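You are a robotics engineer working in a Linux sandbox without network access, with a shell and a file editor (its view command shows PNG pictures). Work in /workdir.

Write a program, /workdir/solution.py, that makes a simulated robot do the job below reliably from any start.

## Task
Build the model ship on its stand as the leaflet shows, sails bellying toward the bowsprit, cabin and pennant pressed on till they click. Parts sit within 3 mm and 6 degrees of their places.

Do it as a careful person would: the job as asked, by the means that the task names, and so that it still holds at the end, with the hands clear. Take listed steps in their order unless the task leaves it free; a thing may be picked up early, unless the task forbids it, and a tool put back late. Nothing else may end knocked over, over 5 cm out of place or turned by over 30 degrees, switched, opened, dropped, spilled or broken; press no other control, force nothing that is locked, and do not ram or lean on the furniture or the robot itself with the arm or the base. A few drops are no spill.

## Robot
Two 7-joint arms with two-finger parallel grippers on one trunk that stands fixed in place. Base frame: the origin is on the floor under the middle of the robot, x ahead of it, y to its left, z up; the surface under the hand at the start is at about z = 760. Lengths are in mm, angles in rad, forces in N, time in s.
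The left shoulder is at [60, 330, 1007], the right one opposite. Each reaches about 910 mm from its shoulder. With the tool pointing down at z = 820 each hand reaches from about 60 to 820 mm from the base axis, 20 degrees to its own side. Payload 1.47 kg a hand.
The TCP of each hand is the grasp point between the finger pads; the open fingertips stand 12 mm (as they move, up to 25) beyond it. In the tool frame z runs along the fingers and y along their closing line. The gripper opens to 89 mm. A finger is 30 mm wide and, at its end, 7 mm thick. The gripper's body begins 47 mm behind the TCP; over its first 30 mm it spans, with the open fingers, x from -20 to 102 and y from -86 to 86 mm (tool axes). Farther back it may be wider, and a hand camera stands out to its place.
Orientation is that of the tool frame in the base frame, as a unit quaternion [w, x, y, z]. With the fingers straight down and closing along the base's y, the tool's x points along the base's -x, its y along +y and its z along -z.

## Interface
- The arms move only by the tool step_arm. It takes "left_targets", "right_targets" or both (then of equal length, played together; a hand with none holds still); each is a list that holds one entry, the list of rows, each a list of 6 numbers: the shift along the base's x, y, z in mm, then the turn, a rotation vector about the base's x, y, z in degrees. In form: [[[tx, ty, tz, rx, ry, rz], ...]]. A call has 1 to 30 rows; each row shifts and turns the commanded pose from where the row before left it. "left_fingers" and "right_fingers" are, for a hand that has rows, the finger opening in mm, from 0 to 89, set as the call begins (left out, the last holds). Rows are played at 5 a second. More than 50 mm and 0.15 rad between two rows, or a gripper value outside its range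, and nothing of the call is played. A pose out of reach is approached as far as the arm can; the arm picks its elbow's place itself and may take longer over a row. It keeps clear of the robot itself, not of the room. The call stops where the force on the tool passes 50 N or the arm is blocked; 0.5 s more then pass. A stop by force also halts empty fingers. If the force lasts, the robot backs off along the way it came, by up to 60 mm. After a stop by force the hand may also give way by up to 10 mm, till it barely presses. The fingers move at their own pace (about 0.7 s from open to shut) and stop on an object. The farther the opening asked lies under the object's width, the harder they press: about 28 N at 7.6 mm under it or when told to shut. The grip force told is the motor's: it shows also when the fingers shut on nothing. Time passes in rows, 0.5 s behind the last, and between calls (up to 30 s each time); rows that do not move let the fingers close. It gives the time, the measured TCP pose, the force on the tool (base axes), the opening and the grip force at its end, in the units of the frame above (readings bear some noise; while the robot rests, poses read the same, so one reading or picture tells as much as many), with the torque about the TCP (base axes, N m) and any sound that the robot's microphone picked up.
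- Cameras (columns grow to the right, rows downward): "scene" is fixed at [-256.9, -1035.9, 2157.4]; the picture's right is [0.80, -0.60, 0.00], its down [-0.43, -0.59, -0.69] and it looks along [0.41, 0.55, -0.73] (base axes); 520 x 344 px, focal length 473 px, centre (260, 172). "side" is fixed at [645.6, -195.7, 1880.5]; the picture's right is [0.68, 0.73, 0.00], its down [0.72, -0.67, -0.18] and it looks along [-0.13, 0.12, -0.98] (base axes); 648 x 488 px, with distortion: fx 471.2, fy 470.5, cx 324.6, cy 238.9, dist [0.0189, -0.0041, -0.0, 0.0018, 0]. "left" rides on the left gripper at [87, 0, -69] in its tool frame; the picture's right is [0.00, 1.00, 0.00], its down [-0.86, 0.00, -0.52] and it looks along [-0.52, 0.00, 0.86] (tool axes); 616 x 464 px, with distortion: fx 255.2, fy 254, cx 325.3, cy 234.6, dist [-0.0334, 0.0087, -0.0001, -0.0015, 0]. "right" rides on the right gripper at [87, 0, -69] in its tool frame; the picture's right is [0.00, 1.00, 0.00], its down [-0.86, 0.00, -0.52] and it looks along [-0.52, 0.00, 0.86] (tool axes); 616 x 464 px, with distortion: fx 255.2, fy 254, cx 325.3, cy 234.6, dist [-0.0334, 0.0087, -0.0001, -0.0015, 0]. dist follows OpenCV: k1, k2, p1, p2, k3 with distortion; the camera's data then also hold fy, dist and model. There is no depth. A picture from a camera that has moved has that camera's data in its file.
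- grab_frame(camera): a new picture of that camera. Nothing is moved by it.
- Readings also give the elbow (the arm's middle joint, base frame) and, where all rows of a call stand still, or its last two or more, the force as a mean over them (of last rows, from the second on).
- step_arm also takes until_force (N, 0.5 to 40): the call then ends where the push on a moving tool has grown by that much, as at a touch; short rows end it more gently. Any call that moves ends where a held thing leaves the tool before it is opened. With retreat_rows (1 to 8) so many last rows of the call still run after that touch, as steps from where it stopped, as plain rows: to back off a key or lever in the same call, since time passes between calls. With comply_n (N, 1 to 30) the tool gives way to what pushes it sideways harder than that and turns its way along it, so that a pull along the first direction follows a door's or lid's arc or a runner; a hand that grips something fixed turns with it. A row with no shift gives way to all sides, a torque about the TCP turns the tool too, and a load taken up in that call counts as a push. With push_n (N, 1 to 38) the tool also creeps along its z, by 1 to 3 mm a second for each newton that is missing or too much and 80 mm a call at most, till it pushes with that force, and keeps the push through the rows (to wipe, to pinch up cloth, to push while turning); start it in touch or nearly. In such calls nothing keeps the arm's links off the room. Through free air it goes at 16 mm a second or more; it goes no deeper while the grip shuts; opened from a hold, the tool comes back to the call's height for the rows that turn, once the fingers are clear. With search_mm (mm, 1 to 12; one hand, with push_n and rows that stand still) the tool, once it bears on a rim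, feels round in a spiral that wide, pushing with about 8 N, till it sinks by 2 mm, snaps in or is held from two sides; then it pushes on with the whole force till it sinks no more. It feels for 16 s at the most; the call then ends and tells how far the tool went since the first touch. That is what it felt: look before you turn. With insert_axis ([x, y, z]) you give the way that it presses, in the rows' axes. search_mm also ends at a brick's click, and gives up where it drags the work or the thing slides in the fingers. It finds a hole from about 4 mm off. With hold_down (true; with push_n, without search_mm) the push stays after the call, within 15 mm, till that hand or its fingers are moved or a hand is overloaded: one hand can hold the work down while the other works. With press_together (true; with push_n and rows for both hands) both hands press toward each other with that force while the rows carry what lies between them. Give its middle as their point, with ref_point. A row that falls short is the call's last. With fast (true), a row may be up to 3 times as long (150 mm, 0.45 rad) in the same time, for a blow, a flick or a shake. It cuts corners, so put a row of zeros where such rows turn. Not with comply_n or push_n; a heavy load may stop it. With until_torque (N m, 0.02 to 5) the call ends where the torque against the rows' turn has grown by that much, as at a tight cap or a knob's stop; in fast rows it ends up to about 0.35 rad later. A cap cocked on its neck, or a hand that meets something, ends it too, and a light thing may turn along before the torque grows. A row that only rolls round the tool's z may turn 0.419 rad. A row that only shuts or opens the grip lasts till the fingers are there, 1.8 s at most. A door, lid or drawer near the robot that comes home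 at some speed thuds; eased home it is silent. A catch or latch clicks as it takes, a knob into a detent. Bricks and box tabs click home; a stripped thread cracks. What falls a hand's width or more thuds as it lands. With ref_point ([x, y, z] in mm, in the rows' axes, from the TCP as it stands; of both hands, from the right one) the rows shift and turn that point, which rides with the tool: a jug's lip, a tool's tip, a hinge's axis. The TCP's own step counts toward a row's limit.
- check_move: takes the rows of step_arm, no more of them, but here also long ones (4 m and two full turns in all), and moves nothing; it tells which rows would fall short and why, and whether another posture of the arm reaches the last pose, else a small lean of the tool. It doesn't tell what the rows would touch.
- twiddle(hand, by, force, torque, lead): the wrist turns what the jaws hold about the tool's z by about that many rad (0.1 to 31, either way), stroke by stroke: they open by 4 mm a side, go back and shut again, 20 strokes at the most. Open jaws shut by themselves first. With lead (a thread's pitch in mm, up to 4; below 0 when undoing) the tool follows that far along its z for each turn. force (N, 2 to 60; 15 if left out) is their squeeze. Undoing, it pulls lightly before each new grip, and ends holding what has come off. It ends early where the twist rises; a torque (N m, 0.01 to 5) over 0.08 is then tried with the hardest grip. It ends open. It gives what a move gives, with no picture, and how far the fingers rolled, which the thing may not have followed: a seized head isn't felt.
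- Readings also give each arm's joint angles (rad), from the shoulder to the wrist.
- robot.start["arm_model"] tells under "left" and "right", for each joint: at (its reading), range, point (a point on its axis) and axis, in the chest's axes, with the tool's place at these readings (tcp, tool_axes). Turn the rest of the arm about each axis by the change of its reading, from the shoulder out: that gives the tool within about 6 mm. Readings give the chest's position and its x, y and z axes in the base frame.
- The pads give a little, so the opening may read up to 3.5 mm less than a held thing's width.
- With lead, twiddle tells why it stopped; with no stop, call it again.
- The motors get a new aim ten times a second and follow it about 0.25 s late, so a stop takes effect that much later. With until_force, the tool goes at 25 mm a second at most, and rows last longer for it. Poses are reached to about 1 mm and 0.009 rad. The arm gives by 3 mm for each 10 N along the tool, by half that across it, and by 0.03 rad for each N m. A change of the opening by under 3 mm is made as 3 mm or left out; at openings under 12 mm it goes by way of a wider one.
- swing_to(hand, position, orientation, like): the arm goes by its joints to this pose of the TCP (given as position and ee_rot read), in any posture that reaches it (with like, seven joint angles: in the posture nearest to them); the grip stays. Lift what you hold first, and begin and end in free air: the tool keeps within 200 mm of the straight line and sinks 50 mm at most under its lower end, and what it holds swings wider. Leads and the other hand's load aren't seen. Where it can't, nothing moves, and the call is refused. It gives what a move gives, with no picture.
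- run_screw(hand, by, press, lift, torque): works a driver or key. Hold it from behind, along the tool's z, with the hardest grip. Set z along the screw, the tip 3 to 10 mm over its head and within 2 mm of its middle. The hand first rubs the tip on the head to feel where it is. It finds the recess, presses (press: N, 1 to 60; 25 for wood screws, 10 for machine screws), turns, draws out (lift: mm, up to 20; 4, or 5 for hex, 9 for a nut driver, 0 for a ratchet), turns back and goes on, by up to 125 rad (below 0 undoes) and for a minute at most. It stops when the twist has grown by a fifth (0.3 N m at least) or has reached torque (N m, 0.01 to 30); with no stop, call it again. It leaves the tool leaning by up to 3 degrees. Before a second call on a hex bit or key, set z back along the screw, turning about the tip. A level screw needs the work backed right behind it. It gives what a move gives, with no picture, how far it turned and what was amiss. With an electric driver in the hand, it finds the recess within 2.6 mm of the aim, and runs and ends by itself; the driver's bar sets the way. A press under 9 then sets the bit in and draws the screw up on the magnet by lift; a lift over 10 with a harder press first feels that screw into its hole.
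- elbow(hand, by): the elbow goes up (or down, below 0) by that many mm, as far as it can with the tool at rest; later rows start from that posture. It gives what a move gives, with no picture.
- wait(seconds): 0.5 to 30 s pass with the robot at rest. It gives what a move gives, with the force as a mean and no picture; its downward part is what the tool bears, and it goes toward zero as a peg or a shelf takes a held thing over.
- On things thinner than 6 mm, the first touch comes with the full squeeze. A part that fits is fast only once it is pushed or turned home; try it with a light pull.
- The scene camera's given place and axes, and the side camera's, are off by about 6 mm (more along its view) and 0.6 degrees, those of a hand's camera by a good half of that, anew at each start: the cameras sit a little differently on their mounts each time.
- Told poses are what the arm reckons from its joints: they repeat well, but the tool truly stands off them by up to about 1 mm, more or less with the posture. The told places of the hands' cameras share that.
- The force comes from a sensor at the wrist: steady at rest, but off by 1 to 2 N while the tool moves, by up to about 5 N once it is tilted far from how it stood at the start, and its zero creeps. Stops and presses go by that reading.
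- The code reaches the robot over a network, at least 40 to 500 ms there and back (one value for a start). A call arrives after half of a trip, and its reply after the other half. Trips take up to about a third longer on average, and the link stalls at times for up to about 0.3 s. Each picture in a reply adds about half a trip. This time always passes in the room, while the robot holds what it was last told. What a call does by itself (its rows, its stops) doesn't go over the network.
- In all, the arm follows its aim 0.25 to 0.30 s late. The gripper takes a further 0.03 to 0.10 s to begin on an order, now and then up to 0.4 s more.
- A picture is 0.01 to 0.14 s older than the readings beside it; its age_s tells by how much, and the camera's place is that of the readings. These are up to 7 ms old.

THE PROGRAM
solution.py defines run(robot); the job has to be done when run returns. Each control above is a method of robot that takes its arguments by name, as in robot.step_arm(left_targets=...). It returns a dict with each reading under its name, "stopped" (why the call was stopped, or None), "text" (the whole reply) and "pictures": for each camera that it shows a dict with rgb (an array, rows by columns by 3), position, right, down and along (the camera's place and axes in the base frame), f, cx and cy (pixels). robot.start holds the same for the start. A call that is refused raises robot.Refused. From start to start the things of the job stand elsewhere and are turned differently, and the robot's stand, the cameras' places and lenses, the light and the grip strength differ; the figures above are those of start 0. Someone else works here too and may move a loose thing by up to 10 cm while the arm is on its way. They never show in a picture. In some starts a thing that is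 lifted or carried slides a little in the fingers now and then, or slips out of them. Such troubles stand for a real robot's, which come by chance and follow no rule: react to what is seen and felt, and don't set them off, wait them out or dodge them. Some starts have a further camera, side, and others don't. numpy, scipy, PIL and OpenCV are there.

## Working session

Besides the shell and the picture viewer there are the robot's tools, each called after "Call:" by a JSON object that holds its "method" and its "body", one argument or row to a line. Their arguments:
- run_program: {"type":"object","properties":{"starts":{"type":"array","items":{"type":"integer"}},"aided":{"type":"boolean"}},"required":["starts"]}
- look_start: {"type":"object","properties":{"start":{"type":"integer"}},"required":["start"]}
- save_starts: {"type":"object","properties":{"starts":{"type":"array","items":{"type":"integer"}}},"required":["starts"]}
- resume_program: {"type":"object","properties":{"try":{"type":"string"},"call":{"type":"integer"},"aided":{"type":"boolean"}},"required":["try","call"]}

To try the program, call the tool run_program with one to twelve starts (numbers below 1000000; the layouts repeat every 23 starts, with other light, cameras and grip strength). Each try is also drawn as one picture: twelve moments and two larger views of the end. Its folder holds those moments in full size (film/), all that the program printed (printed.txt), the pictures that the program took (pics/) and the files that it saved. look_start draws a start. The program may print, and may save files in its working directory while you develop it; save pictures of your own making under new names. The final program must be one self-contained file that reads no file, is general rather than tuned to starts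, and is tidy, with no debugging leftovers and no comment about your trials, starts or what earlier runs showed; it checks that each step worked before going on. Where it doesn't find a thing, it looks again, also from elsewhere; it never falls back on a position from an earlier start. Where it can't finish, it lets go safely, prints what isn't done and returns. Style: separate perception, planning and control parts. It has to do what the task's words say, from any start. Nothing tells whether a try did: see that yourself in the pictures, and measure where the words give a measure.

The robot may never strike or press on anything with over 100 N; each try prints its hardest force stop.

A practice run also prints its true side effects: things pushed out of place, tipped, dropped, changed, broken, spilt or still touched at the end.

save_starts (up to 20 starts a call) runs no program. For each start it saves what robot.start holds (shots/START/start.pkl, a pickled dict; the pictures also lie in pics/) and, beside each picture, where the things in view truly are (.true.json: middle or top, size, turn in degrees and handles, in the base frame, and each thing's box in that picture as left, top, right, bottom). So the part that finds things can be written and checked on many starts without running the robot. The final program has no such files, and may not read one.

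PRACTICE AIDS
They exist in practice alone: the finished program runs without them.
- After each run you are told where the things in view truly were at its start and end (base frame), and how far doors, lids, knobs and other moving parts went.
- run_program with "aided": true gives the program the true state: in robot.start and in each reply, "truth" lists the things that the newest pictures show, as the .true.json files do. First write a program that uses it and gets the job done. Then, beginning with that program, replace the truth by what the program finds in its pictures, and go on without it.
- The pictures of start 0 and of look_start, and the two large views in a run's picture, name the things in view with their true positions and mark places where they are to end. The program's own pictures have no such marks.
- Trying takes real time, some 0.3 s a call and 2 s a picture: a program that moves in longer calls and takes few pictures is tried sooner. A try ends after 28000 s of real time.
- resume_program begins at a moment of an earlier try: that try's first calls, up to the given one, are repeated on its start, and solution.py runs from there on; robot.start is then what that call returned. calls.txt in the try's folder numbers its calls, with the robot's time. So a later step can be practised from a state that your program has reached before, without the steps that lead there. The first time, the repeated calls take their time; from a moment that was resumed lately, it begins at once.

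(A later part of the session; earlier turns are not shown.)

```bash
cd /workdir && cat src/c_vision3.py
```

```text
def habits_of(name):
    """How a part may lie, the likeliest way first: as usual, tumbled, or tumbled onto the ship."""
    habit, frame = HABITS[name], turn(Z, -BRACE * (name in MAST_HOLES))
    tumbled = replace(habit, rests=[(face @ frame, 15) for face in FACES], heights=(TABLE - 3, BOARD + 12))
    if name == "hull":
        tumbled = replace(tumbled, colours=("brown", "red", "oak"), rests=[(turn(X, roll), 9) for roll in range(0, 360, 30)])
    return habit, tumbled, replace(tumbled, heights=(BOARD + 12, TABLE + KEEL + DECK + 12))


LEVEL = Slack((5, 5, 1.5), (0.3, 0.3, 5))
LOOSE = Slack(6, 9)
LYING = Slack((5, 5, 0.2), (1, 1, 5))
SEATED = Slack(3, 3)
IN_HOLE = Slack(1.5, 4)
IN_HAND = Slack((3, 0.8, 3), (3, 6, 3), np.array([0, 0, 18.0]))
WIDE, NARROW = (9, 6, 4, 3, 2), (6, 4, 3, 2)
# The share of a part's outline that is borne out when it is surely found, and that under which it is not found.
SURE = {"stand": 0.6, "hull": 0.6, "cabin": 0.5, "bowsprit": 0.52, "pennant": 0.45, **dict.fromkeys(MAST_HOLES, 0.6)}
LIKELY = {name: share - 0.14 for name, share in SURE.items()}
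# So many points of outline leave no doubt which way round a part lies.
PLENTY = 500


@dataclass
class Sighting:
    """A body fitted to views, the share of its outline that they bear out, and that outline's length."""
    body: Body = None
    share: float = 0.0
    count: int = 0

    def merit(self):
        return self.share * np.sqrt(self.count)


def best_of(sightings):
    return max(sightings, key=Sighting.merit, default=Sighting())


def examine(views, body, slack, known, spans=NARROW):
    body = replace(body)
    views = [view for view in views if view.covers(view.pixels(carry(body.seen_from(view), body.shape.corners)), 10).any()]
    return Sighting(body, *agreement(fit(views, {body: slack}, known, spans)))


def mistakes(body):
    """The poses that are easily taken for a body's own: slid along its axes, or turned about its bulk."""
    shape = body.shape
    changes = [shift(*side * axis * (3 + 0.12 * shape.half_size)) for axis in (X, Y, Z) for side in (1, -1)]
    changes += [turn(axis, angle) for axis in (X, Y, Z) for angle in (-90, -20, 20, 90, 180)]
    changes += [turn(Z, angle) for angle in (-135, -50, 50, 135)]
    return [body.pose @ shift(*shape.bulk) @ change @ shift(*-shape.bulk) for change in changes]


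def wobbles(body):
    """The poses that a body may have rocked into: in the fingers if it is held, else on its foot."""
    pivot = carry(inverse(body.pose), IN_HAND.pivot) if body.hand else np.zeros(3)
    changes = [turn(axis, side * angle) for axis, angle in ((X, 4), (Y, 4), (Z, 7)) for side in (1, -1)]
    return [body.pose @ shift(*pivot) @ change @ shift(*-pivot) for change in changes]


def spins(body):
    """The poses that a round body may have spun into."""
    return [body.pose @ turn(Z, side * angle) for side in (1, -1) for angle in (12, 24, 36, 50, 70, 95, 130, 165)]


def slips(body):
    """The poses that a held body may have slid or swung into."""
    poses = [motion(np.r_[x, 0, z, 0, np.radians(swing), 0], IN_HAND.pivot) @ body.pose
             for x, z, swing in itertools.product((-6, 0, 6), (-6, 0, 6, 12), (-32, -16, 0, 16, 32))]
    poses += [motion(np.radians(side * angle) * np.r_[0, 0, 0, axis], IN_HAND.pivot) @ body.pose for side in (1, -1)
              for axis, angles in ((Y, (45, 60, 75, 90)), (X, (10, 20)), (Z, (10, 20))) for angle in angles]
    return poses + spins(body)


def polish(views, sighting, slack, known, rivals, gain=1.03):
    """The best sighting that is reached from this one by way of rival poses, each better by the gain."""
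    for _ in range(4):
        rival = best_of(examine(views, replace(sighting.body, pose=pose), slack, known, (9, 5, 3)) for pose in rivals(sighting.body))
        rival = examine(views, rival.body, slack, known)
        if rival.merit() <= gain * sighting.merit():
            break
        sighting = rival
    return sighting


def identify(views, shape, habit, region, known):
    """The best sighting of a shape in a region."""
    slack = LOOSE if any(wobble for _, wobble in habit.rests) else LEVEL
    return best_of(examine(views, Body(shape, pose), slack, known) for pose, _ in search(views, shape, habit, region, known))


def around(point, reach):
    return point[:2] - reach, point[:2] + reach


def ground_map(views, colour, xs, ys, height):
    """For a grid on a level plane: whether any view shows this colour there."""
    spots = box(xs, ys, (height,))
    ground = [COLOURS.index(name) for name in (colour, "cloth", "wood", "white")]
    found = np.zeros(len(spots), bool)
    for view in views:
        points = carry(inverse(view.eye()), spots)
        pixels = view.pixels(points)
        shades = view.sample(pixels.reshape(len(xs), len(ys), 2)).reshape(-1, 1, 3) * view.camera.gain
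        off = unlikeness(shades, ground)
        found |= view.covers(pixels, 5) & (points[:, 2] > 0) & (off[:, 0] <= off.min(1)) & (off[:, 0] < 25)
    return found.reshape(len(xs), len(ys))


def find_boards(views):
    """The two parts boards, the left one first."""
    grid, shape = 5, SHAPES["board"]
    xs, ys = np.arange(250, 900, grid), np.arange(-750, 700, grid)
    wood, cloth = ground_map(views, "wood", xs, ys, BOARD), ground_map(views, "cloth", xs, ys, TABLE)
    size = (shape.half_size[:2] * 2 / grid).astype(int)
    inside, outside = (cv2.boxFilter(np.float32(wood) - cloth, -1, tuple(size + rim), normalize=False,
                                     borderType=cv2.BORDER_CONSTANT) for rim in (0, 8))
    score, boards = 2 * inside - outside, []
    for side in (1, -1):
        row, column = np.unravel_index(np.argmax(np.where(side * ys > 50, score, -np.inf)), score.shape)
        board = Body(shape, shift(xs[row], ys[column], TABLE) @ turn(Z, -90))
        fit(views, {board: Slack((15, 15, 0.1), (0.01, 0.01, 6))}, spans=(18, 12, 6, 3))
        boards.append(board)
    return boards


def find_leaflet(views, boards):
    """How far ahead the leaflet's foot is: where the cloth ends behind the gap between the boards."""
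    x, y = np.mean([board.pose[:2, 3] for board in boards], 0)
    xs = np.arange(x + 110, x + 330, 2)
    cloth = ground_map(views, "cloth", xs, np.arange(y - 190, y + 160, 5), TABLE).mean(1) > 0.15
    return xs[np.argmax(np.convolve(~cloth, np.ones(25), "valid"))]


def obstacle(*clouds):
    return Shape([Piece("obstacle", "white", cloud, 0) for cloud in clouds])


def extruded(outline, side, height):
    return np.array([(x, side * y, z) for x, y in outline for z in (0, height)], float)


CHOCKS = obstacle(*[box(10, 10, (0, 23)) + place for place in box((-55, 15), (27, 93), (0,))])
RACK = obstacle(box((-130, 90), (-12, 32), (0, 29)))
TABLE_TOP = obstacle(box((250, 1300), 1200, (TABLE - 200, TABLE)))
# About the middle of the leaflet's foot: the leaflet, and on either side the cards, baskets, crates and plates.
LEAFLET = obstacle(np.vstack([box((0, 300), 225, (0,)), box((135, 300), 225, (265,))]))
BACKDROP = obstacle(LEAFLET.corners, box((255, 600), 700, (0, 700)),
                    *[extruded(outline, side, height) for side, nudge in ((1, 0), (-1, 55)) for outline, height in (
                        ([(-80, 610 + nudge), (-25, 420 + nudge), (75, 280 + nudge), (185, 215), (300, 215), (300, 900), (-80, 900)], 105),
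                        ([(90, 620), (255, 320), (255, 1200), (20, 1200), (20, 740)], 500),
                        ([(-320, 640), (-80, 640), (-80, 1100), (-320, 1100)], 30))])
WHOLE_TABLE = ((280, -800), (900, 700))
SEARCH_ORDER = ("stand", "hull", "tall mast", "middle mast", "short mast", "cabin", "bowsprit", "pennant")


class Scene:
    """What is believed about the room, and how views bring that up to date.

    parts holds the parts whose poses are known and lost the last known places of the others.
    built lists the parts of the ship so far; they move along with the stand.
    """

    def __init__(self):
        self.parts, self.lost, self.built = {}, {}, []
        self.boards, self.leaflet, self.fixtures = [], None, [Body(TABLE_TOP, np.eye(4))]
        self.front = self.back = self.centre = 0.0

    # ---- what is known

    def others(self, *names):
        return [body for name, body in self.parts.items() if name not in names]

    def resting(self, *but):
        return [body for body in self.others(*but) if not body.hand]

    def loose(self, *but):
        """The names of the parts that lie about."""
        return [name for name, body in self.parts.items() if not body.hand and name not in (*self.built, *but)]

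    def load(self, hand):
        """The name of the part that a hand holds, if any."""
        return next((name for name, body in self.parts.items() if body.hand == hand), None)

    def middle(self, name):
        return carry(self.parts[name].pose, SHAPES[name].centre) if name in self.parts else self.lost[name]

    def seat(self, name):
        return self.parts[BASES[name]].pose @ SEATS[name]

    def ground(self, points):
        """The height of the board or table under each point."""
        over = [within(carry(inverse(board.pose), points), around(np.zeros(2), board.shape.half_size[:2])) for board in self.boards]
        return np.where(np.any(over, 0), BOARD, TABLE)

    def ship(self, *but):
        """The built parts as one rigid body."""
        pose = self.parts["stand"].pose
        return Body(Shape([replace(piece, points=carry(inverse(pose) @ self.parts[name].pose, piece.points))
                           for name in self.built if name not in but for piece in SHAPES[name].pieces]), pose)

    def riders(self, name):
        return [other for other in self.built if BASES.get(other) == name]

    def askew(self, name):
        """By how many degrees a built part leans or is turned in its place."""
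        return gap_between(self.seat(name), self.parts[name].pose)[1] if name in BASES else 0

    def move(self, name, pose):
        """Moves a part and all that is built onto it."""
        for rider in self.riders(name):
            self.move(rider, pose @ inverse(self.parts[name].pose) @ self.parts[rider].pose)
        self.parts[name].pose = pose

    def unbuild(self, name):
        """A part no longer counts as built, and what sat on it is lost."""
        if name in self.built:
            self.built.remove(name)
        for rider in self.riders(name):
            self.lose(rider)

    def lose(self, name, place=None):
        self.lost[name] = self.middle(name) if place is None else place
        self.unbuild(name)
        self.parts.pop(name, None)

    @contextmanager
    def supposing(self, poses):
        """Lets parts rest at other poses for a while."""
        actual = self.parts
        self.parts = {**actual, **{name: Body(SHAPES[name], pose) for name, pose in poses.items()}}
        try:
            yield
        finally:
            self.parts = actual

    # ---- what views tell

    def furnish(self, boards, back):
        self.boards, self.back = boards, back
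        self.front = min(carry(board.pose, board.shape.corners)[:, 0].min() for board in boards)
        self.centre = np.mean([board.pose[1, 3] for board in boards])
        self.leaflet = Body(LEAFLET, shift(back, self.centre - 8, TABLE))
        self.fixtures += boards + [Body(CHOCKS, boards[0].pose), Body(RACK, boards[1].pose), Body(BACKDROP, self.leaflet.pose)]

    def survey(self, views):
        """Finds the boards, the leaflet and the parts, and with them how the cameras sit. Gives the parts in doubt."""
        boards = find_boards(views)
        self.furnish(boards, find_leaflet(views, boards))
        for name in SEARCH_ORDER:
            if not self.locate(name, views, WHOLE_TABLE):
                self.lose(name, boards[name in MAST_HOLES].pose[:3, 3])
        outlines = fit(views, {body: LEVEL if lean(body.pose) < 1 else LOOSE for body in self.others()}, spans=(3, 2, 2), calibrate=True)
        return [name for name in SEARCH_ORDER if agreement(outlines_of(self.parts.get(name), outlines))[0] < SURE[name]]

    def grounded(self, sighting, views, known):
        """A sighting as of a part that rests on the ground, and flat if it is nearly upright, if the views allow that."""
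        body, rivals = sighting.body, []
        if body and lean(body.pose) < 25:
            middle = carry(body.pose, body.shape.centre)
            pose = turn(Z, heading(body.pose))
            pose[:3, 3] = np.r_[(middle - carry(pose, body.shape.centre))[:2], self.ground(middle)]
            rivals.append((pose, LEVEL, 10, 0.05))
        if body and sighting.count < PLENTY:
            corners = carry(body.pose, body.shape.corners)
            rivals.append((shift(z=self.ground(corners).min() - corners[:, 2].min()) @ body.pose, LYING, 4.5, 0.2))
        for pose, slack, reach, loss in rivals:
            if abs(pose[2, 3] - body.pose[2, 3]) < reach:
                rival = examine(views, Body(body.shape, pose), slack, known)
                if rival.share > sighting.share - loss:
                    return best_of([rival, replace(sighting, body=rival.body)])
        return sighting

    def sight(self, name, views, region=None):
        """The best sighting of a resting part: where it was or, if that is not sure, within a region."""
        known, best = self.others(name) + [self.leaflet], Sighting()

        def better(sighting):
            if sighting.body and (sighting.share < SURE[name] or sighting.count < PLENTY):
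                sighting = polish(views, sighting, LOOSE, known, mistakes)
            return best_of([best, self.grounded(sighting, views, known)])

        if name in self.parts:
            best = better(examine(views, self.parts[name], LOOSE, known, WIDE))
        for habit in habits_of(name):
            if best.share < SURE[name]:
                best = better(identify(views, SHAPES[name], habit, region or around(self.middle(name), 150), known))
        return best

    def accept(self, name, sighting, needed=LIKELY):
        """Takes a sighting for true if enough of it is borne out; tells whether it did."""
        if sighting.share > needed[name]:
            self.parts[name] = sighting.body
            self.lost.pop(name, None)
        return sighting.share > needed[name]

    def locate(self, name, views, region=None, needed=LIKELY):
        return self.accept(name, self.sight(name, views, region), needed)

    def locate_ship(self, views):
        """Measures the ship; if it is not where it was, searches round there. Tells whether it is found."""
        ship, known = self.ship(), self.others(*self.built) + [self.leaflet]
        ship.pose = shift(*ship.pose[:2, 3], TABLE) @ turn(Z, heading(ship.pose))
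        best = examine(views, ship, LEVEL, known, WIDE)
        if best.share < SURE["stand"]:
            habit = replace(HABITS["stand"], colours=("oak", "white") if "hull" in self.built else ("brass",))
            best = best_of([best, identify(views, ship.shape, habit, around(ship.pose[:3, 3], 150), known)])
        if best.share > LIKELY["stand"]:
            self.move("stand", best.body.pose)
        for name in MAST_HOLES:
            if name in self.built:
                self.review_mast(name, views)
        return best.share > LIKELY["stand"]

    def review_mast(self, name, views):
        """Notices if a built mast has come to stand otherwise in its hole."""
        mast, known = self.parts[name], self.others(name)
        believed, slack = examine(views, mast, Slack(1, 0.3), known), replace(IN_HOLE, pivot=mast.pose[:3, 3])
        if believed.count > 150 and believed.share < SURE[name] + 0.1:
            best = polish(views, believed, slack, known, wobbles)
            if best.share > SURE[name] - 0.05 and best.merit() > 1.12 * believed.merit():
                self.move(name, best.body.pose)

    def review(self, name, views):
        """Brings the loose parts next to a part up to date, as far as the views show them."""
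        for other in self.loose(name):
            if np.linalg.norm(self.middle(other) - self.middle(name)) < SHAPES[name].radius + SHAPES[other].radius + 50:
                if examine(views, self.parts[other], SEATED, self.others(other), (2,)).count > 120:
                    self.locate(other, views, needed=SURE)

    def track(self, name, views):
        """Measures how a held part sits in the fingers; tells whether it has slid or swung there."""
        part, known = self.parts[name], self.others(name)
        believed = examine(views, part, Slack(0.1, 0.1), known, (2,))
        best = polish(views, examine(views, part, IN_HAND, known, WIDE), IN_HAND, known, wobbles, 1.05)
        if best.share < SURE[name]:
            best = polish(views[-1:], examine(views[-1:], best.body, IN_HAND, known), IN_HAND, known, slips, 1.15)
            best = polish(views, examine(views, best.body, IN_HAND, known), IN_HAND, known, wobbles, 1.05)
        return self.accept(name, best) and best.merit() > 1.2 * believed.merit()

    def measure(self, views, slacks, spans):
        """Fits the named parts, each by itself, along with the rest of the ship. Gives their sightings."""
        ship, bodies = self.ship(*slacks), {name: replace(self.parts[name]) for name in slacks}
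        outlines = fit(views, {ship: LEVEL, **{bodies[name]: slack for name, slack in slacks.items()}},
                       self.others(*slacks, *self.built), spans)
        sightings = {name: Sighting(body, *agreement(outlines_of(body, outlines)))
                     for name, body in {**bodies, "ship": ship}.items()}
        if sightings.pop("ship").share > LIKELY["stand"]:
            self.move("stand", ship.pose)
        return sightings

    def align(self, name, views):
        """Measures a held part and what it goes onto in the same views."""
        slacks = {name: IN_HAND, **({"tall mast": SEATED} if name == "pennant" else {})}
        for other, sighting in self.measure(views, slacks, NARROW).items():
            self.accept(other, sighting)

    def judge(self, name, views):
        """How a built part sits: True if on its seat, False if not, None if the views do not tell.

        The pennant is measured along with its mast, and counts as on its seat however it is spun.
        """
        slacks, known, spun = {name: SEATED}, self.others(name), name == "pennant"
        if spun:
            slacks["tall mast"] = SEATED
            self.parts[name] = polish(views, examine(views, self.parts[name], SEATED, known), SEATED, known, spins, 1.06).body
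        found = self.measure(views, slacks, WIDE)
        if min(sighting.share - LIKELY[other] for other, sighting in found.items()) < 0:
            return None
        self.parts.update({other: sighting.body for other, sighting in found.items()})
        pose = self.parts[name].pose
        seat = self.seat(name) @ turn(Z, spun * heading(inverse(self.seat(name)) @ pose))
        seated = close(seat, pose, 6 if spun else 3.5, 12 if spun or name in MAST_HOLES else 6)
        if seated and name not in MAST_HOLES:
            self.parts[name].pose = seat
        return seated
```

```bash
cd /workdir && cat src/a_geometry.py; cat dev_tail.py; cat mkres.py; cat rs.py; cat lg.sh
```

```text
"""Builds the model ship on its stand with two arms and their hand cameras.

Parts of this file: geometry, the shapes of the things, perception, planning, control, the job.
Lengths are in mm, forces in N. A pose is a 4x4 matrix.
"""
import itertools
from collections import Counter
from contextlib import contextmanager, suppress
from dataclasses import dataclass, replace
from functools import cached_property, lru_cache

import cv2
import numpy as np
from scipy.spatial import ConvexHull
from scipy.spatial.transform import Rotation

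# ======================================================================================
# Geometry
# ======================================================================================

X, Y, Z = np.eye(3)
HANDS = ("left", "right")


def pose_of(axes=None, place=(0, 0, 0)):
    pose = np.eye(4)
    if axes is not None:
        pose[:3, :3] = axes
    pose[:3, 3] = place
    return pose


def shift(x=0.0, y=0.0, z=0.0):
    return pose_of(place=(x, y, z))


def turn(axis, degrees):
    return pose_of(Rotation.from_rotvec(np.asarray(axis) * np.radians(degrees)).as_matrix())


def inverse(pose):
    return np.linalg.inv(pose)


def carry(pose, points):
    return np.asarray(points) @ pose[:3, :3].T + pose[:3, 3]


def motion(step, pivot=(0, 0, 0)):
    """The pose that turns by step[3:] (rad) about the pivot and shifts by step[:3]."""
    axes = Rotation.from_rotvec(step[3:]).as_matrix()
    return pose_of(axes, step[:3] + pivot - axes @ pivot)


def step_between(start, end):
    """Shift of the origin and rotation vector (rad) that lead from one pose to another."""
    spin = Rotation.from_matrix(end[:3, :3] @ start[:3, :3].T).as_rotvec()
    return np.r_[end[:3, 3] - start[:3, 3], spin]


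def gap_between(start, end):
    """Distance and angle (degrees) between two poses."""
    step = step_between(start, end)
    return np.linalg.norm(step[:3]), np.degrees(np.linalg.norm(step[3:]))


def close(one, other, distance, degrees):
    return bool(np.less(gap_between(one, other), (distance, degrees)).all())


def blend(start, end, share):
    return motion(step_between(start, end) * share, start[:3, 3]) @ start


def heading(pose):
    return np.degrees(np.arctan2(pose[1, 0], pose[0, 0]))


def lean(pose):
    return np.degrees(np.arccos(np.clip(pose[2, 2], -1, 1)))


def unit(vectors):
    return vectors / np.maximum(np.linalg.norm(vectors, axis=-1, keepdims=True), 1e-9)


def box(*spans):
    """Corner points of a box; each span is its limits, or half its size about zero."""
    return np.array(list(itertools.product(*[(-s, s) if np.isscalar(s) else s for s in spans])), float)


def lathe(profile, at=(0, 0, 0), sides=20):
    """Corner points of a turned body; the profile lists (height, radius)."""
    angles = np.arange(sides) * 2 * np.pi / sides
    grow = 2 / (1 + np.cos(np.pi / sides))
    return at + np.array([(grow * r * np.cos(a), grow * r * np.sin(a), z)
                          for z, r in profile for a in angles])


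def rod(start, end, start_radius, end_radius=None):
    along = np.subtract(end, start)
    axes = Rotation.align_vectors([along], [Z])[0].as_matrix()
    profile = [(0, start_radius), (np.linalg.norm(along), end_radius or start_radius)]
    return lathe(profile, sides=10) @ axes.T + start


@dataclass
class Piece:
    """A convex piece of one colour; exact tells from 0 to 1 how far its outline can be relied on."""
    name: str
    colour: str
    points: np.ndarray
    exact: float = 1.0


class Shape:
    """A rigid thing made of convex pieces."""

    def __init__(self, pieces):
        self.pieces = pieces
        planes, self.first_plane, ends, sides, owner = [], [], [], [], []
        for index, piece in enumerate(pieces):
            hull = ConvexHull(piece.points)
            _, kept, face = np.unique(hull.equations.round(4), axis=0,
                                      return_index=True, return_inverse=True)
            face = face.ravel() + len(planes)
            self.first_plane.append(len(planes))
            planes.extend(hull.equations[kept])
            for one, corners in enumerate(hull.simplices):
                for corner, other in enumerate(hull.neighbors[one]):
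                    if one < other and face[one] != face[other]:
                        ends.append(piece.points[np.delete(corners, corner)])
                        sides.append((face[one], face[other]))
                        owner.append(index)
        self.planes = np.array(planes, np.float32)
        self.edge_ends, self.edge_sides, self.edge_piece = map(np.array, (ends, sides, owner))
        self.exact = np.array([piece.exact for piece in pieces])
        self.corners = np.vstack([piece.points for piece in pieces])
        self.centre = (self.corners.min(0) + self.corners.max(0)) / 2
        self.half_size = self.corners.max(0) - self.centre
        self.radius = np.linalg.norm(self.corners - self.centre, axis=1).max()
        low, high = (np.array([end(piece.points, 0) for piece in pieces], np.float32) for end in (np.min, np.max))
        self.piece_centres, self.piece_halves = (low + high) / 2, (high - low) / 2

    def cast(self, origin, rays):
        """For rays from one origin: how far each goes till it hits, and which piece it hits."""
        reach = np.full(len(rays), np.inf)
        piece = np.zeros(len(rays), int)
        near = np.linalg.norm(np.cross(unit(rays), self.centre - origin), axis=1) < self.radius
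        if near.any():
            slope = rays[near].astype(np.float32) @ self.planes[:, :3].T
            slope[np.abs(slope) < 1e-9] = 1e-9
            cross = -(self.planes @ np.r_[origin, 1]).astype(np.float32) / slope
            enter = np.maximum.reduceat(np.where(slope < 0, cross, -np.inf), self.first_plane, axis=1)
            leave = np.minimum.reduceat(np.where(slope > 0, cross, np.inf), self.first_plane, axis=1)
            enter[(enter > leave) | (enter <= 0)] = np.inf
            reach[near], piece[near] = enter.min(1), enter.argmin(1)
        return reach, piece

    def distance(self, points):
        """How far points are from the thing at least; below zero inside it."""
        height = np.asarray(points, np.float32) @ self.planes[:, :3].T + self.planes[:, 3]
        return np.maximum.reduceat(height, self.first_plane, axis=1).min(1)

    @cached_property
    def bulk(self):
        """About where the thing's centre of mass is."""
        return np.average(self.piece_centres, 0, [ConvexHull(piece.points).volume for piece in self.pieces])

    @cached_property
    def wire(self):
        """Points along all edges."""
        spacing = max(2.0, self.radius / 45)
        points = np.vstack([np.linspace(start, end, int(np.linalg.norm(end - start) / spacing) + 2)
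                            for start, end in self.edge_ends])
        thinned = np.unique((points / spacing).round(), axis=0, return_index=True)[1]
        return np.vstack([points[thinned], self.corners[ConvexHull(self.corners).vertices]])

    def nearest(self, points, limit):
        """How near the points come to the thing, as far as that is under the limit."""
        points = points[(np.abs(points - self.centre) < self.half_size + limit).all(1)].astype(np.float32)
        outside = np.maximum(np.abs(points[:, None] - self.piece_centres) - self.piece_halves, 0)
        boxed = np.sqrt((outside ** 2).sum(-1))
        near = (boxed < limit).any(1)
        if not near.any():
            return limit
        height = np.maximum.reduceat(points[near] @ self.planes[:, :3].T + self.planes[:, 3], self.first_plane, axis=1)
        return min(np.where(height > 0, np.maximum(height, boxed[near]), height).min(), limit)

    def outline(self, eye, spacing):
        """Points on the pieces' silhouettes as seen from the eye, a given angle apart.

        Gives the points, the outward normals of the planes through the eye that touch the
        pieces there, and the pieces.
        """
        facing = self.planes @ np.r_[eye, 1] > 0
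        chosen = (facing[self.edge_sides[:, 0]] != facing[self.edge_sides[:, 1]]) & (self.exact[self.edge_piece] > 0)
        start, end = self.edge_ends[chosen].transpose(1, 0, 2)
        normal = np.cross(unit(start - eye), unit(end - eye))
        total = np.r_[0, np.cumsum(np.linalg.norm(normal, axis=1) + 1e-12)]
        at = np.arange(spacing / 2, total[-1], spacing)
        edge = np.searchsorted(total, at) - 1
        share = (at - total[edge]) / np.diff(total)[edge]
        outward = self.planes[self.edge_sides[chosen], :3].sum(1)
        normal = unit(normal) * np.sign((normal * outward).sum(1))[:, None]
        points = start[edge] + share[:, None] * (end - start)[edge]
        return points, normal[edge], self.edge_piece[chosen][edge]

    def skin(self, spacing):
        """Points all over the outer surface, with their normals and pieces."""
        random = np.random.default_rng(0)
        points, normals, owner = [], [], []
        for index, piece in enumerate(self.pieces):
            hull = ConvexHull(piece.points)
            corners = piece.points[hull.simplices]
            area = np.linalg.norm(np.cross(corners[:, 1] - corners[:, 0], corners[:, 2] - corners[:, 0]), axis=1)
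            count = int(np.ceil(hull.area / spacing ** 2))
            face = random.choice(len(area), count, p=area / area.sum())
            points.append(np.einsum("nc,ncd->nd", random.dirichlet(np.ones(3), count), corners[face]))
            normals.append(hull.equations[face, :3])
            owner.append(np.full(count, index))
        points, normals, owner = map(np.concatenate, (points, normals, owner))
        outer = self.distance(points + 0.3 * normals) > 0
        return points[outer], normals[outer], owner[outer]

# ---------------------------------------------------------------- development only
import time as _time, pickle as _pickle, traceback as _tb, builtins as _b
np.set_printoptions(precision=1, suppress=True, linewidth=200)
_CAP=1400; PATIENCE=8
_LOG=[]; _FITS=[]; _VIEWS=[]; _N=[0]; _T=[0.0]; _DEPTH=[0]; _TRUTH={}; _STATES={}; _B=[None]; _START={}
def _log(*a): _LOG.append('%3d %5.0f '%(_N[0],_T[0])+' '*_DEPTH[0]+' '.join(str(x) for x in a))
def print(*a): _log('PRINT',*a); _b.print(*a)
_call=Rig.call
def _c(self,control,**k):
    _N[0]+=1
    if _N[0]>_CAP: raise SystemExit('call cap')
    try: r=_call(self,control,**k)
    except Setback as e: _log('REFUSED',e); raise
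    _T[0]=r.get('time',_T[0])
    for t in r.get('truth') or []: _TRUTH.setdefault(_N[0],{})[t['name']]=t
    if control not in('grab_frame','wait') or 'heard' in r:
        h=k.get('hand') or ('left' if 'left_targets' in k else 'right' if 'right_targets' in k else None)
        extra={a:b for a,b in k.items() if 'targets' not in a and a not in('hand','position','orientation','like')}
        odd={a:b for a,b in r.items() if not a.startswith(('left','right','chest','stopped')) and a not in('time','text','stopped','pictures','truth')}
        hs=[h] if h else HANDS
        _log('.',control[:5],*[x for h in hs for x in(h[0].upper(),np.array(self.readings[h+'_position']),'F',self.force(h),'w',self.opening(h))],extra or '',odd or '',(r['stopped'] or '').replace('the force on the tool changed by as much as was asked','TOUCH')[15:70],
             'q off %.2f'%abs(self.joints(h)-k['like']).max() if control=='swing_to' and abs(self.joints(h)-k['like']).max()>0.1 else '')
    return r
Rig.call=_c
_vi=View.__init__
def _v(self,camera,rgb,tools,openings):
    _vi(self,camera,rgb,tools,openings); self.index=len(_VIEWS)
    _VIEWS.append(dict(png=cv2.imencode('.png',rgb[:,:,::-1])[1],hand=self.hand,tools=tools,openings=openings,call=_N[0]))
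View.__init__=_v
def _dump(parts): return {n:(b.pose.copy(),b.hand) for n,b in parts.items()}
def _cams(): return {h:(c.error,c.gain,None) for h,c in _B[0].rig.cameras.items()}
_Q=[]
_ex=examine
def examine(*a,**k):
    r=_ex(*a,**k); _Q.append(r); return r
def _see(name):
    f=getattr(Scene,name)
    def g(self,*a,**k):
        views=next(x for x in a if isinstance(x,list)); before=_dump(self.parts); t=_time.process_time(); _Q.clear(); built=list(self.built); r=f(self,*a,**k); after=_dump(self.parts)
        names=[x for x in a if isinstance(x,str)] or (['stand'] if name=='locate_ship' else [])
        if name=='measure': names=list(r); after.update({n:(s.body.pose.copy(),s.body.hand) for n,s in r.items()}); q=' '.join('q%.2f/%d'%(s.share,s.count) for s in r.values()); names=names+['stand']
        elif name=='sight':
            q='q0 %.2f best %.2f/%d n%d'%(_Q[0].share if _Q else 0,r.share,r.count,len(_Q))
            if r.body: after[names[0]]=(r.body.pose.copy(),None)
        elif _Q: s=best_of(_Q); q='q0 %.2f best %.2f/%d n%d'%(_Q[0].share,s.share,s.count,len(_Q))
        else: q=''
        if name=='review_mast' and len(_Q)<2: return r
        _FITS.append(dict(views=[v.index for v in views],before=before,after=after,names=names,built=built,strays=[v.stray for v in views],cams=_cams(),call=_N[0],kind=name))
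        d=['%s %s'%(n,step_between(before[n][0],after[n][0])*[1,1,1,57,57,57] if n in before and n in after and before[n][1]==after[n][1] else (_show(after[n][0]),round(lean(after[n][0]))) if n in after else None) for n in names]
        _log('FIT%d'%(len(_FITS)-1),name,'v%s'%str([v.index for v in views]).replace(' ',''),r if name.startswith(('loc','tra')) else '',q,*d,'%.0fs'%(_time.process_time()-t) if _time.process_time()-t>2 else ''); return r
    setattr(Scene,name,g)
for _n in 'sight locate_ship track measure review_mast'.split(): _see(_n)
_ju=Scene.judge
def _j(self,name,views):
    r=_ju(self,name,views); F=_FITS[-1]['after']; _log('JUDGE',name,r,'off seat',step_between(np.eye(4),inverse(F[BASES[name]][0]@SEATS[name])@F[name][0])*[1,1,1,57,57,57]); return r
Scene.judge=_j
def _show(x):
    if isinstance(x,Option): return '<%s w%.0f at%s z%s y%s c%.1f>'%(x.hand,x.grasp.width,x.grasp.pose[:3,3].round(),x.grasp.pose[:3,2],x.grasp.pose[:3,1],x.cost)
    if isinstance(x,np.ndarray) and x.shape==(4,4): return '%s h%.0f'%(x[:3,3].round(),heading(x))
    return x if isinstance(x,(str,int,float)) else ''
def _trace(cls,name):
    f=getattr(cls,name)
    def g(self,*a,**k):
        if cls is Planner:
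            t=_time.process_time(); r=f(self,*a,**k)
            if _time.process_time()-t>2: _log(name,_show(a[0]),'%.0fs'%(_time.process_time()-t))
            return r
        _B[0]=self; sc=self.scene
        _log(name.upper(),*[_show(x) for x in a]); _DEPTH[0]+=1
        _STATES.setdefault(_N[0],dict(step=name,parts=_dump(sc.parts),lost=dict(sc.lost),built=list(sc.built),boards=[b.pose for b in sc.boards],back=sc.back,berth=self.berth,
             grasps={n:vars(x).copy() for n,x in self.grasps.items()},cams=_cams(),readings={k:x for k,x in self.rig.readings.items() if k not in('pictures','truth','text')},tried=list(self.planner.tried),
             book=[self.clicked.copy(),self.presses.copy(),self.misses.copy(),self.moves.copy()]))
        try: return f(self,*a,**k)
        except Setback as e:
            if not hasattr(e,'seen'): e.seen=1; _log('RAISED',e,[x.name for x in _tb.extract_tb(e.__traceback__)][1:])
            raise
        finally: _DEPTH[0]-=1
    setattr(cls,name,g)
for _n in 'survey take set_down put_on place_stand line_up insert release find look_at find_ship recover poke make_fast inspect lay_aside unblock finish straighten'.split(): _trace(Builder,_n)
for _n in 'fetching handover path layby relay cornered'.split(): _trace(Planner,_n)
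_run=run
def run(robot):
    _START.update({k:v for k,v in robot.start.items() if k!='pictures'},pictures={h:robot.start['pictures'][h] for h in HANDS} if set(HANDS)<=set(robot.start.get('pictures') or {}) else {})
    try: _run(robot)
    except BaseException: _log(_tb.format_exc()); _b.print(_tb.format_exc()[-600:])
    finally:
        _log('cpu %.0f'%_time.process_time(),'MB',__import__('resource').getrusage(0).ru_maxrss//1000)
        open('log.txt','w').write('\n'.join(_LOG)+'\n'); _pickle.dump(dict(fits=_FITS,views=_VIEWS,truth=_TRUTH,states=_STATES,start=_START),open('dev.pkl','wb'))
"mkres.py RUN START CALL [extra.py]: solution.py that takes up a dev run's state at a call (for resume_program)"
import sys,pickle,glob,base64,zlib,os
D=pickle.load(open(glob.glob(f'/workdir/runs/{sys.argv[1]}_start{sys.argv[2]}/dev.pkl')[0],'rb')); c=int(sys.argv[3]); S=D['states'][c]; print(S['step'])
blob=base64.b64encode(zlib.compress(pickle.dumps((D['start'],S)))).decode()
open('res.py','w').write('''
import base64 as _b64, zlib as _z
_ST,_S=_pickle.loads(_z.decompress(_b64.b64decode("%s")))
def _hook(b): pass
def _run(robot):
    now=dict(robot.start); _START.clear(); _START.update(_ST); _N[0]=%d
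    class R:
        start=_ST
        def __getattr__(s,n): return getattr(robot,n)
    b=Builder(R()); _B[0]=b; b.rig.readings.update(_S['readings']); b.rig.readings.update(now); b.rig.aims={h:b.rig.tool(h) for h in HANDS}
    sc=b.scene; sc.furnish([Body(SHAPES['board'],P) for P in _S['boards']],_S['back']); b.berth=_S['berth']; sc.built=list(_S['built']); sc.lost=dict(_S['lost'])
    sc.parts.update({n:Body(SHAPES[n],P,h) for n,(P,h) in _S['parts'].items()}); b.planner.tried=list(_S['tried']); b.clicked,b.presses,b.misses,b.moves=_S['book'][:4]
    b.grasps={(n if n in HANDS else sc.parts[n].hand if n in sc.parts else None):Grasp(**g) for n,g in _S['grasps'].items()}
    for h,c in _S['cams'].items(): cam=b.rig.cameras[h]; cam.error,cam.gain=c[:2]
    b.survey=lambda: _hook(b); b.build()
_CAP=%d
'''%(blob,c,c+500))
os.system('./build.sh dev_tail.py res.py '+' '.join(sys.argv[4:]))
"restores a dev run's state for offline planning"
from dv import *
import mock
def restore(r,s,call=None,D=None):
    D=D or devrun(r,s); k=max(c for c in D['states'] if call is None or c<=call); S=D['states'][k]
    rob=mock.MockRobot(0); rob.start=D['start']; rob.arms={h:Arm(rob.start,h) for h in HANDS}
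    b=Builder(rob); b.rig.readings.update(S['readings']); b.rig.aims={h:b.rig.tool(h) for h in HANDS}
    rob.q={h:b.rig.joints(h) for h in HANDS}; rob.w={h:b.rig.opening(h) for h in HANDS}
    sc=b.scene; sc.furnish([Body(SHAPES['board'],P) for P in S['boards']],S['back']); b.berth=S['berth']; sc.built=list(S['built']); sc.lost=dict(S['lost'])
    sc.parts.update(bodies(S['parts'])); b.grasps={n:Grasp(**g) for n,g in S['grasps'].items()}; b.planner.tried=list(S['tried']); b.clicked,b.presses,b.misses,b.moves=S['book']
    for h,c in S['cams'].items(): cam=b.rig.cameras[h]; cam.error,cam.gain=c[:2]
    print('state',k,S['step']); return b,D
def show(o): return '<%s w%.0f at%s z%s y%s c%.1f>'%(o.hand,o.grasp.width,o.grasp.pose[:3,3].round(),o.grasp.pose[:3,2],o.grasp.pose[:3,1],o.cost)
#!/bin/bash
# lg.sh run start from to [all]
f=$(ls runs/$1_start$2/log.txt)
if [ -z "$5" ]; then awk -v a=$3 -v b=$4 '$1>=a && $1<=b' $f | grep -v -E '^ *[0-9]+ +[0-9]+ +\. ' | cut -c1-230; else awk -v a=$3 -v b=$4 '$1>=a && $1<=b' $f | cut -c1-200; fi
```

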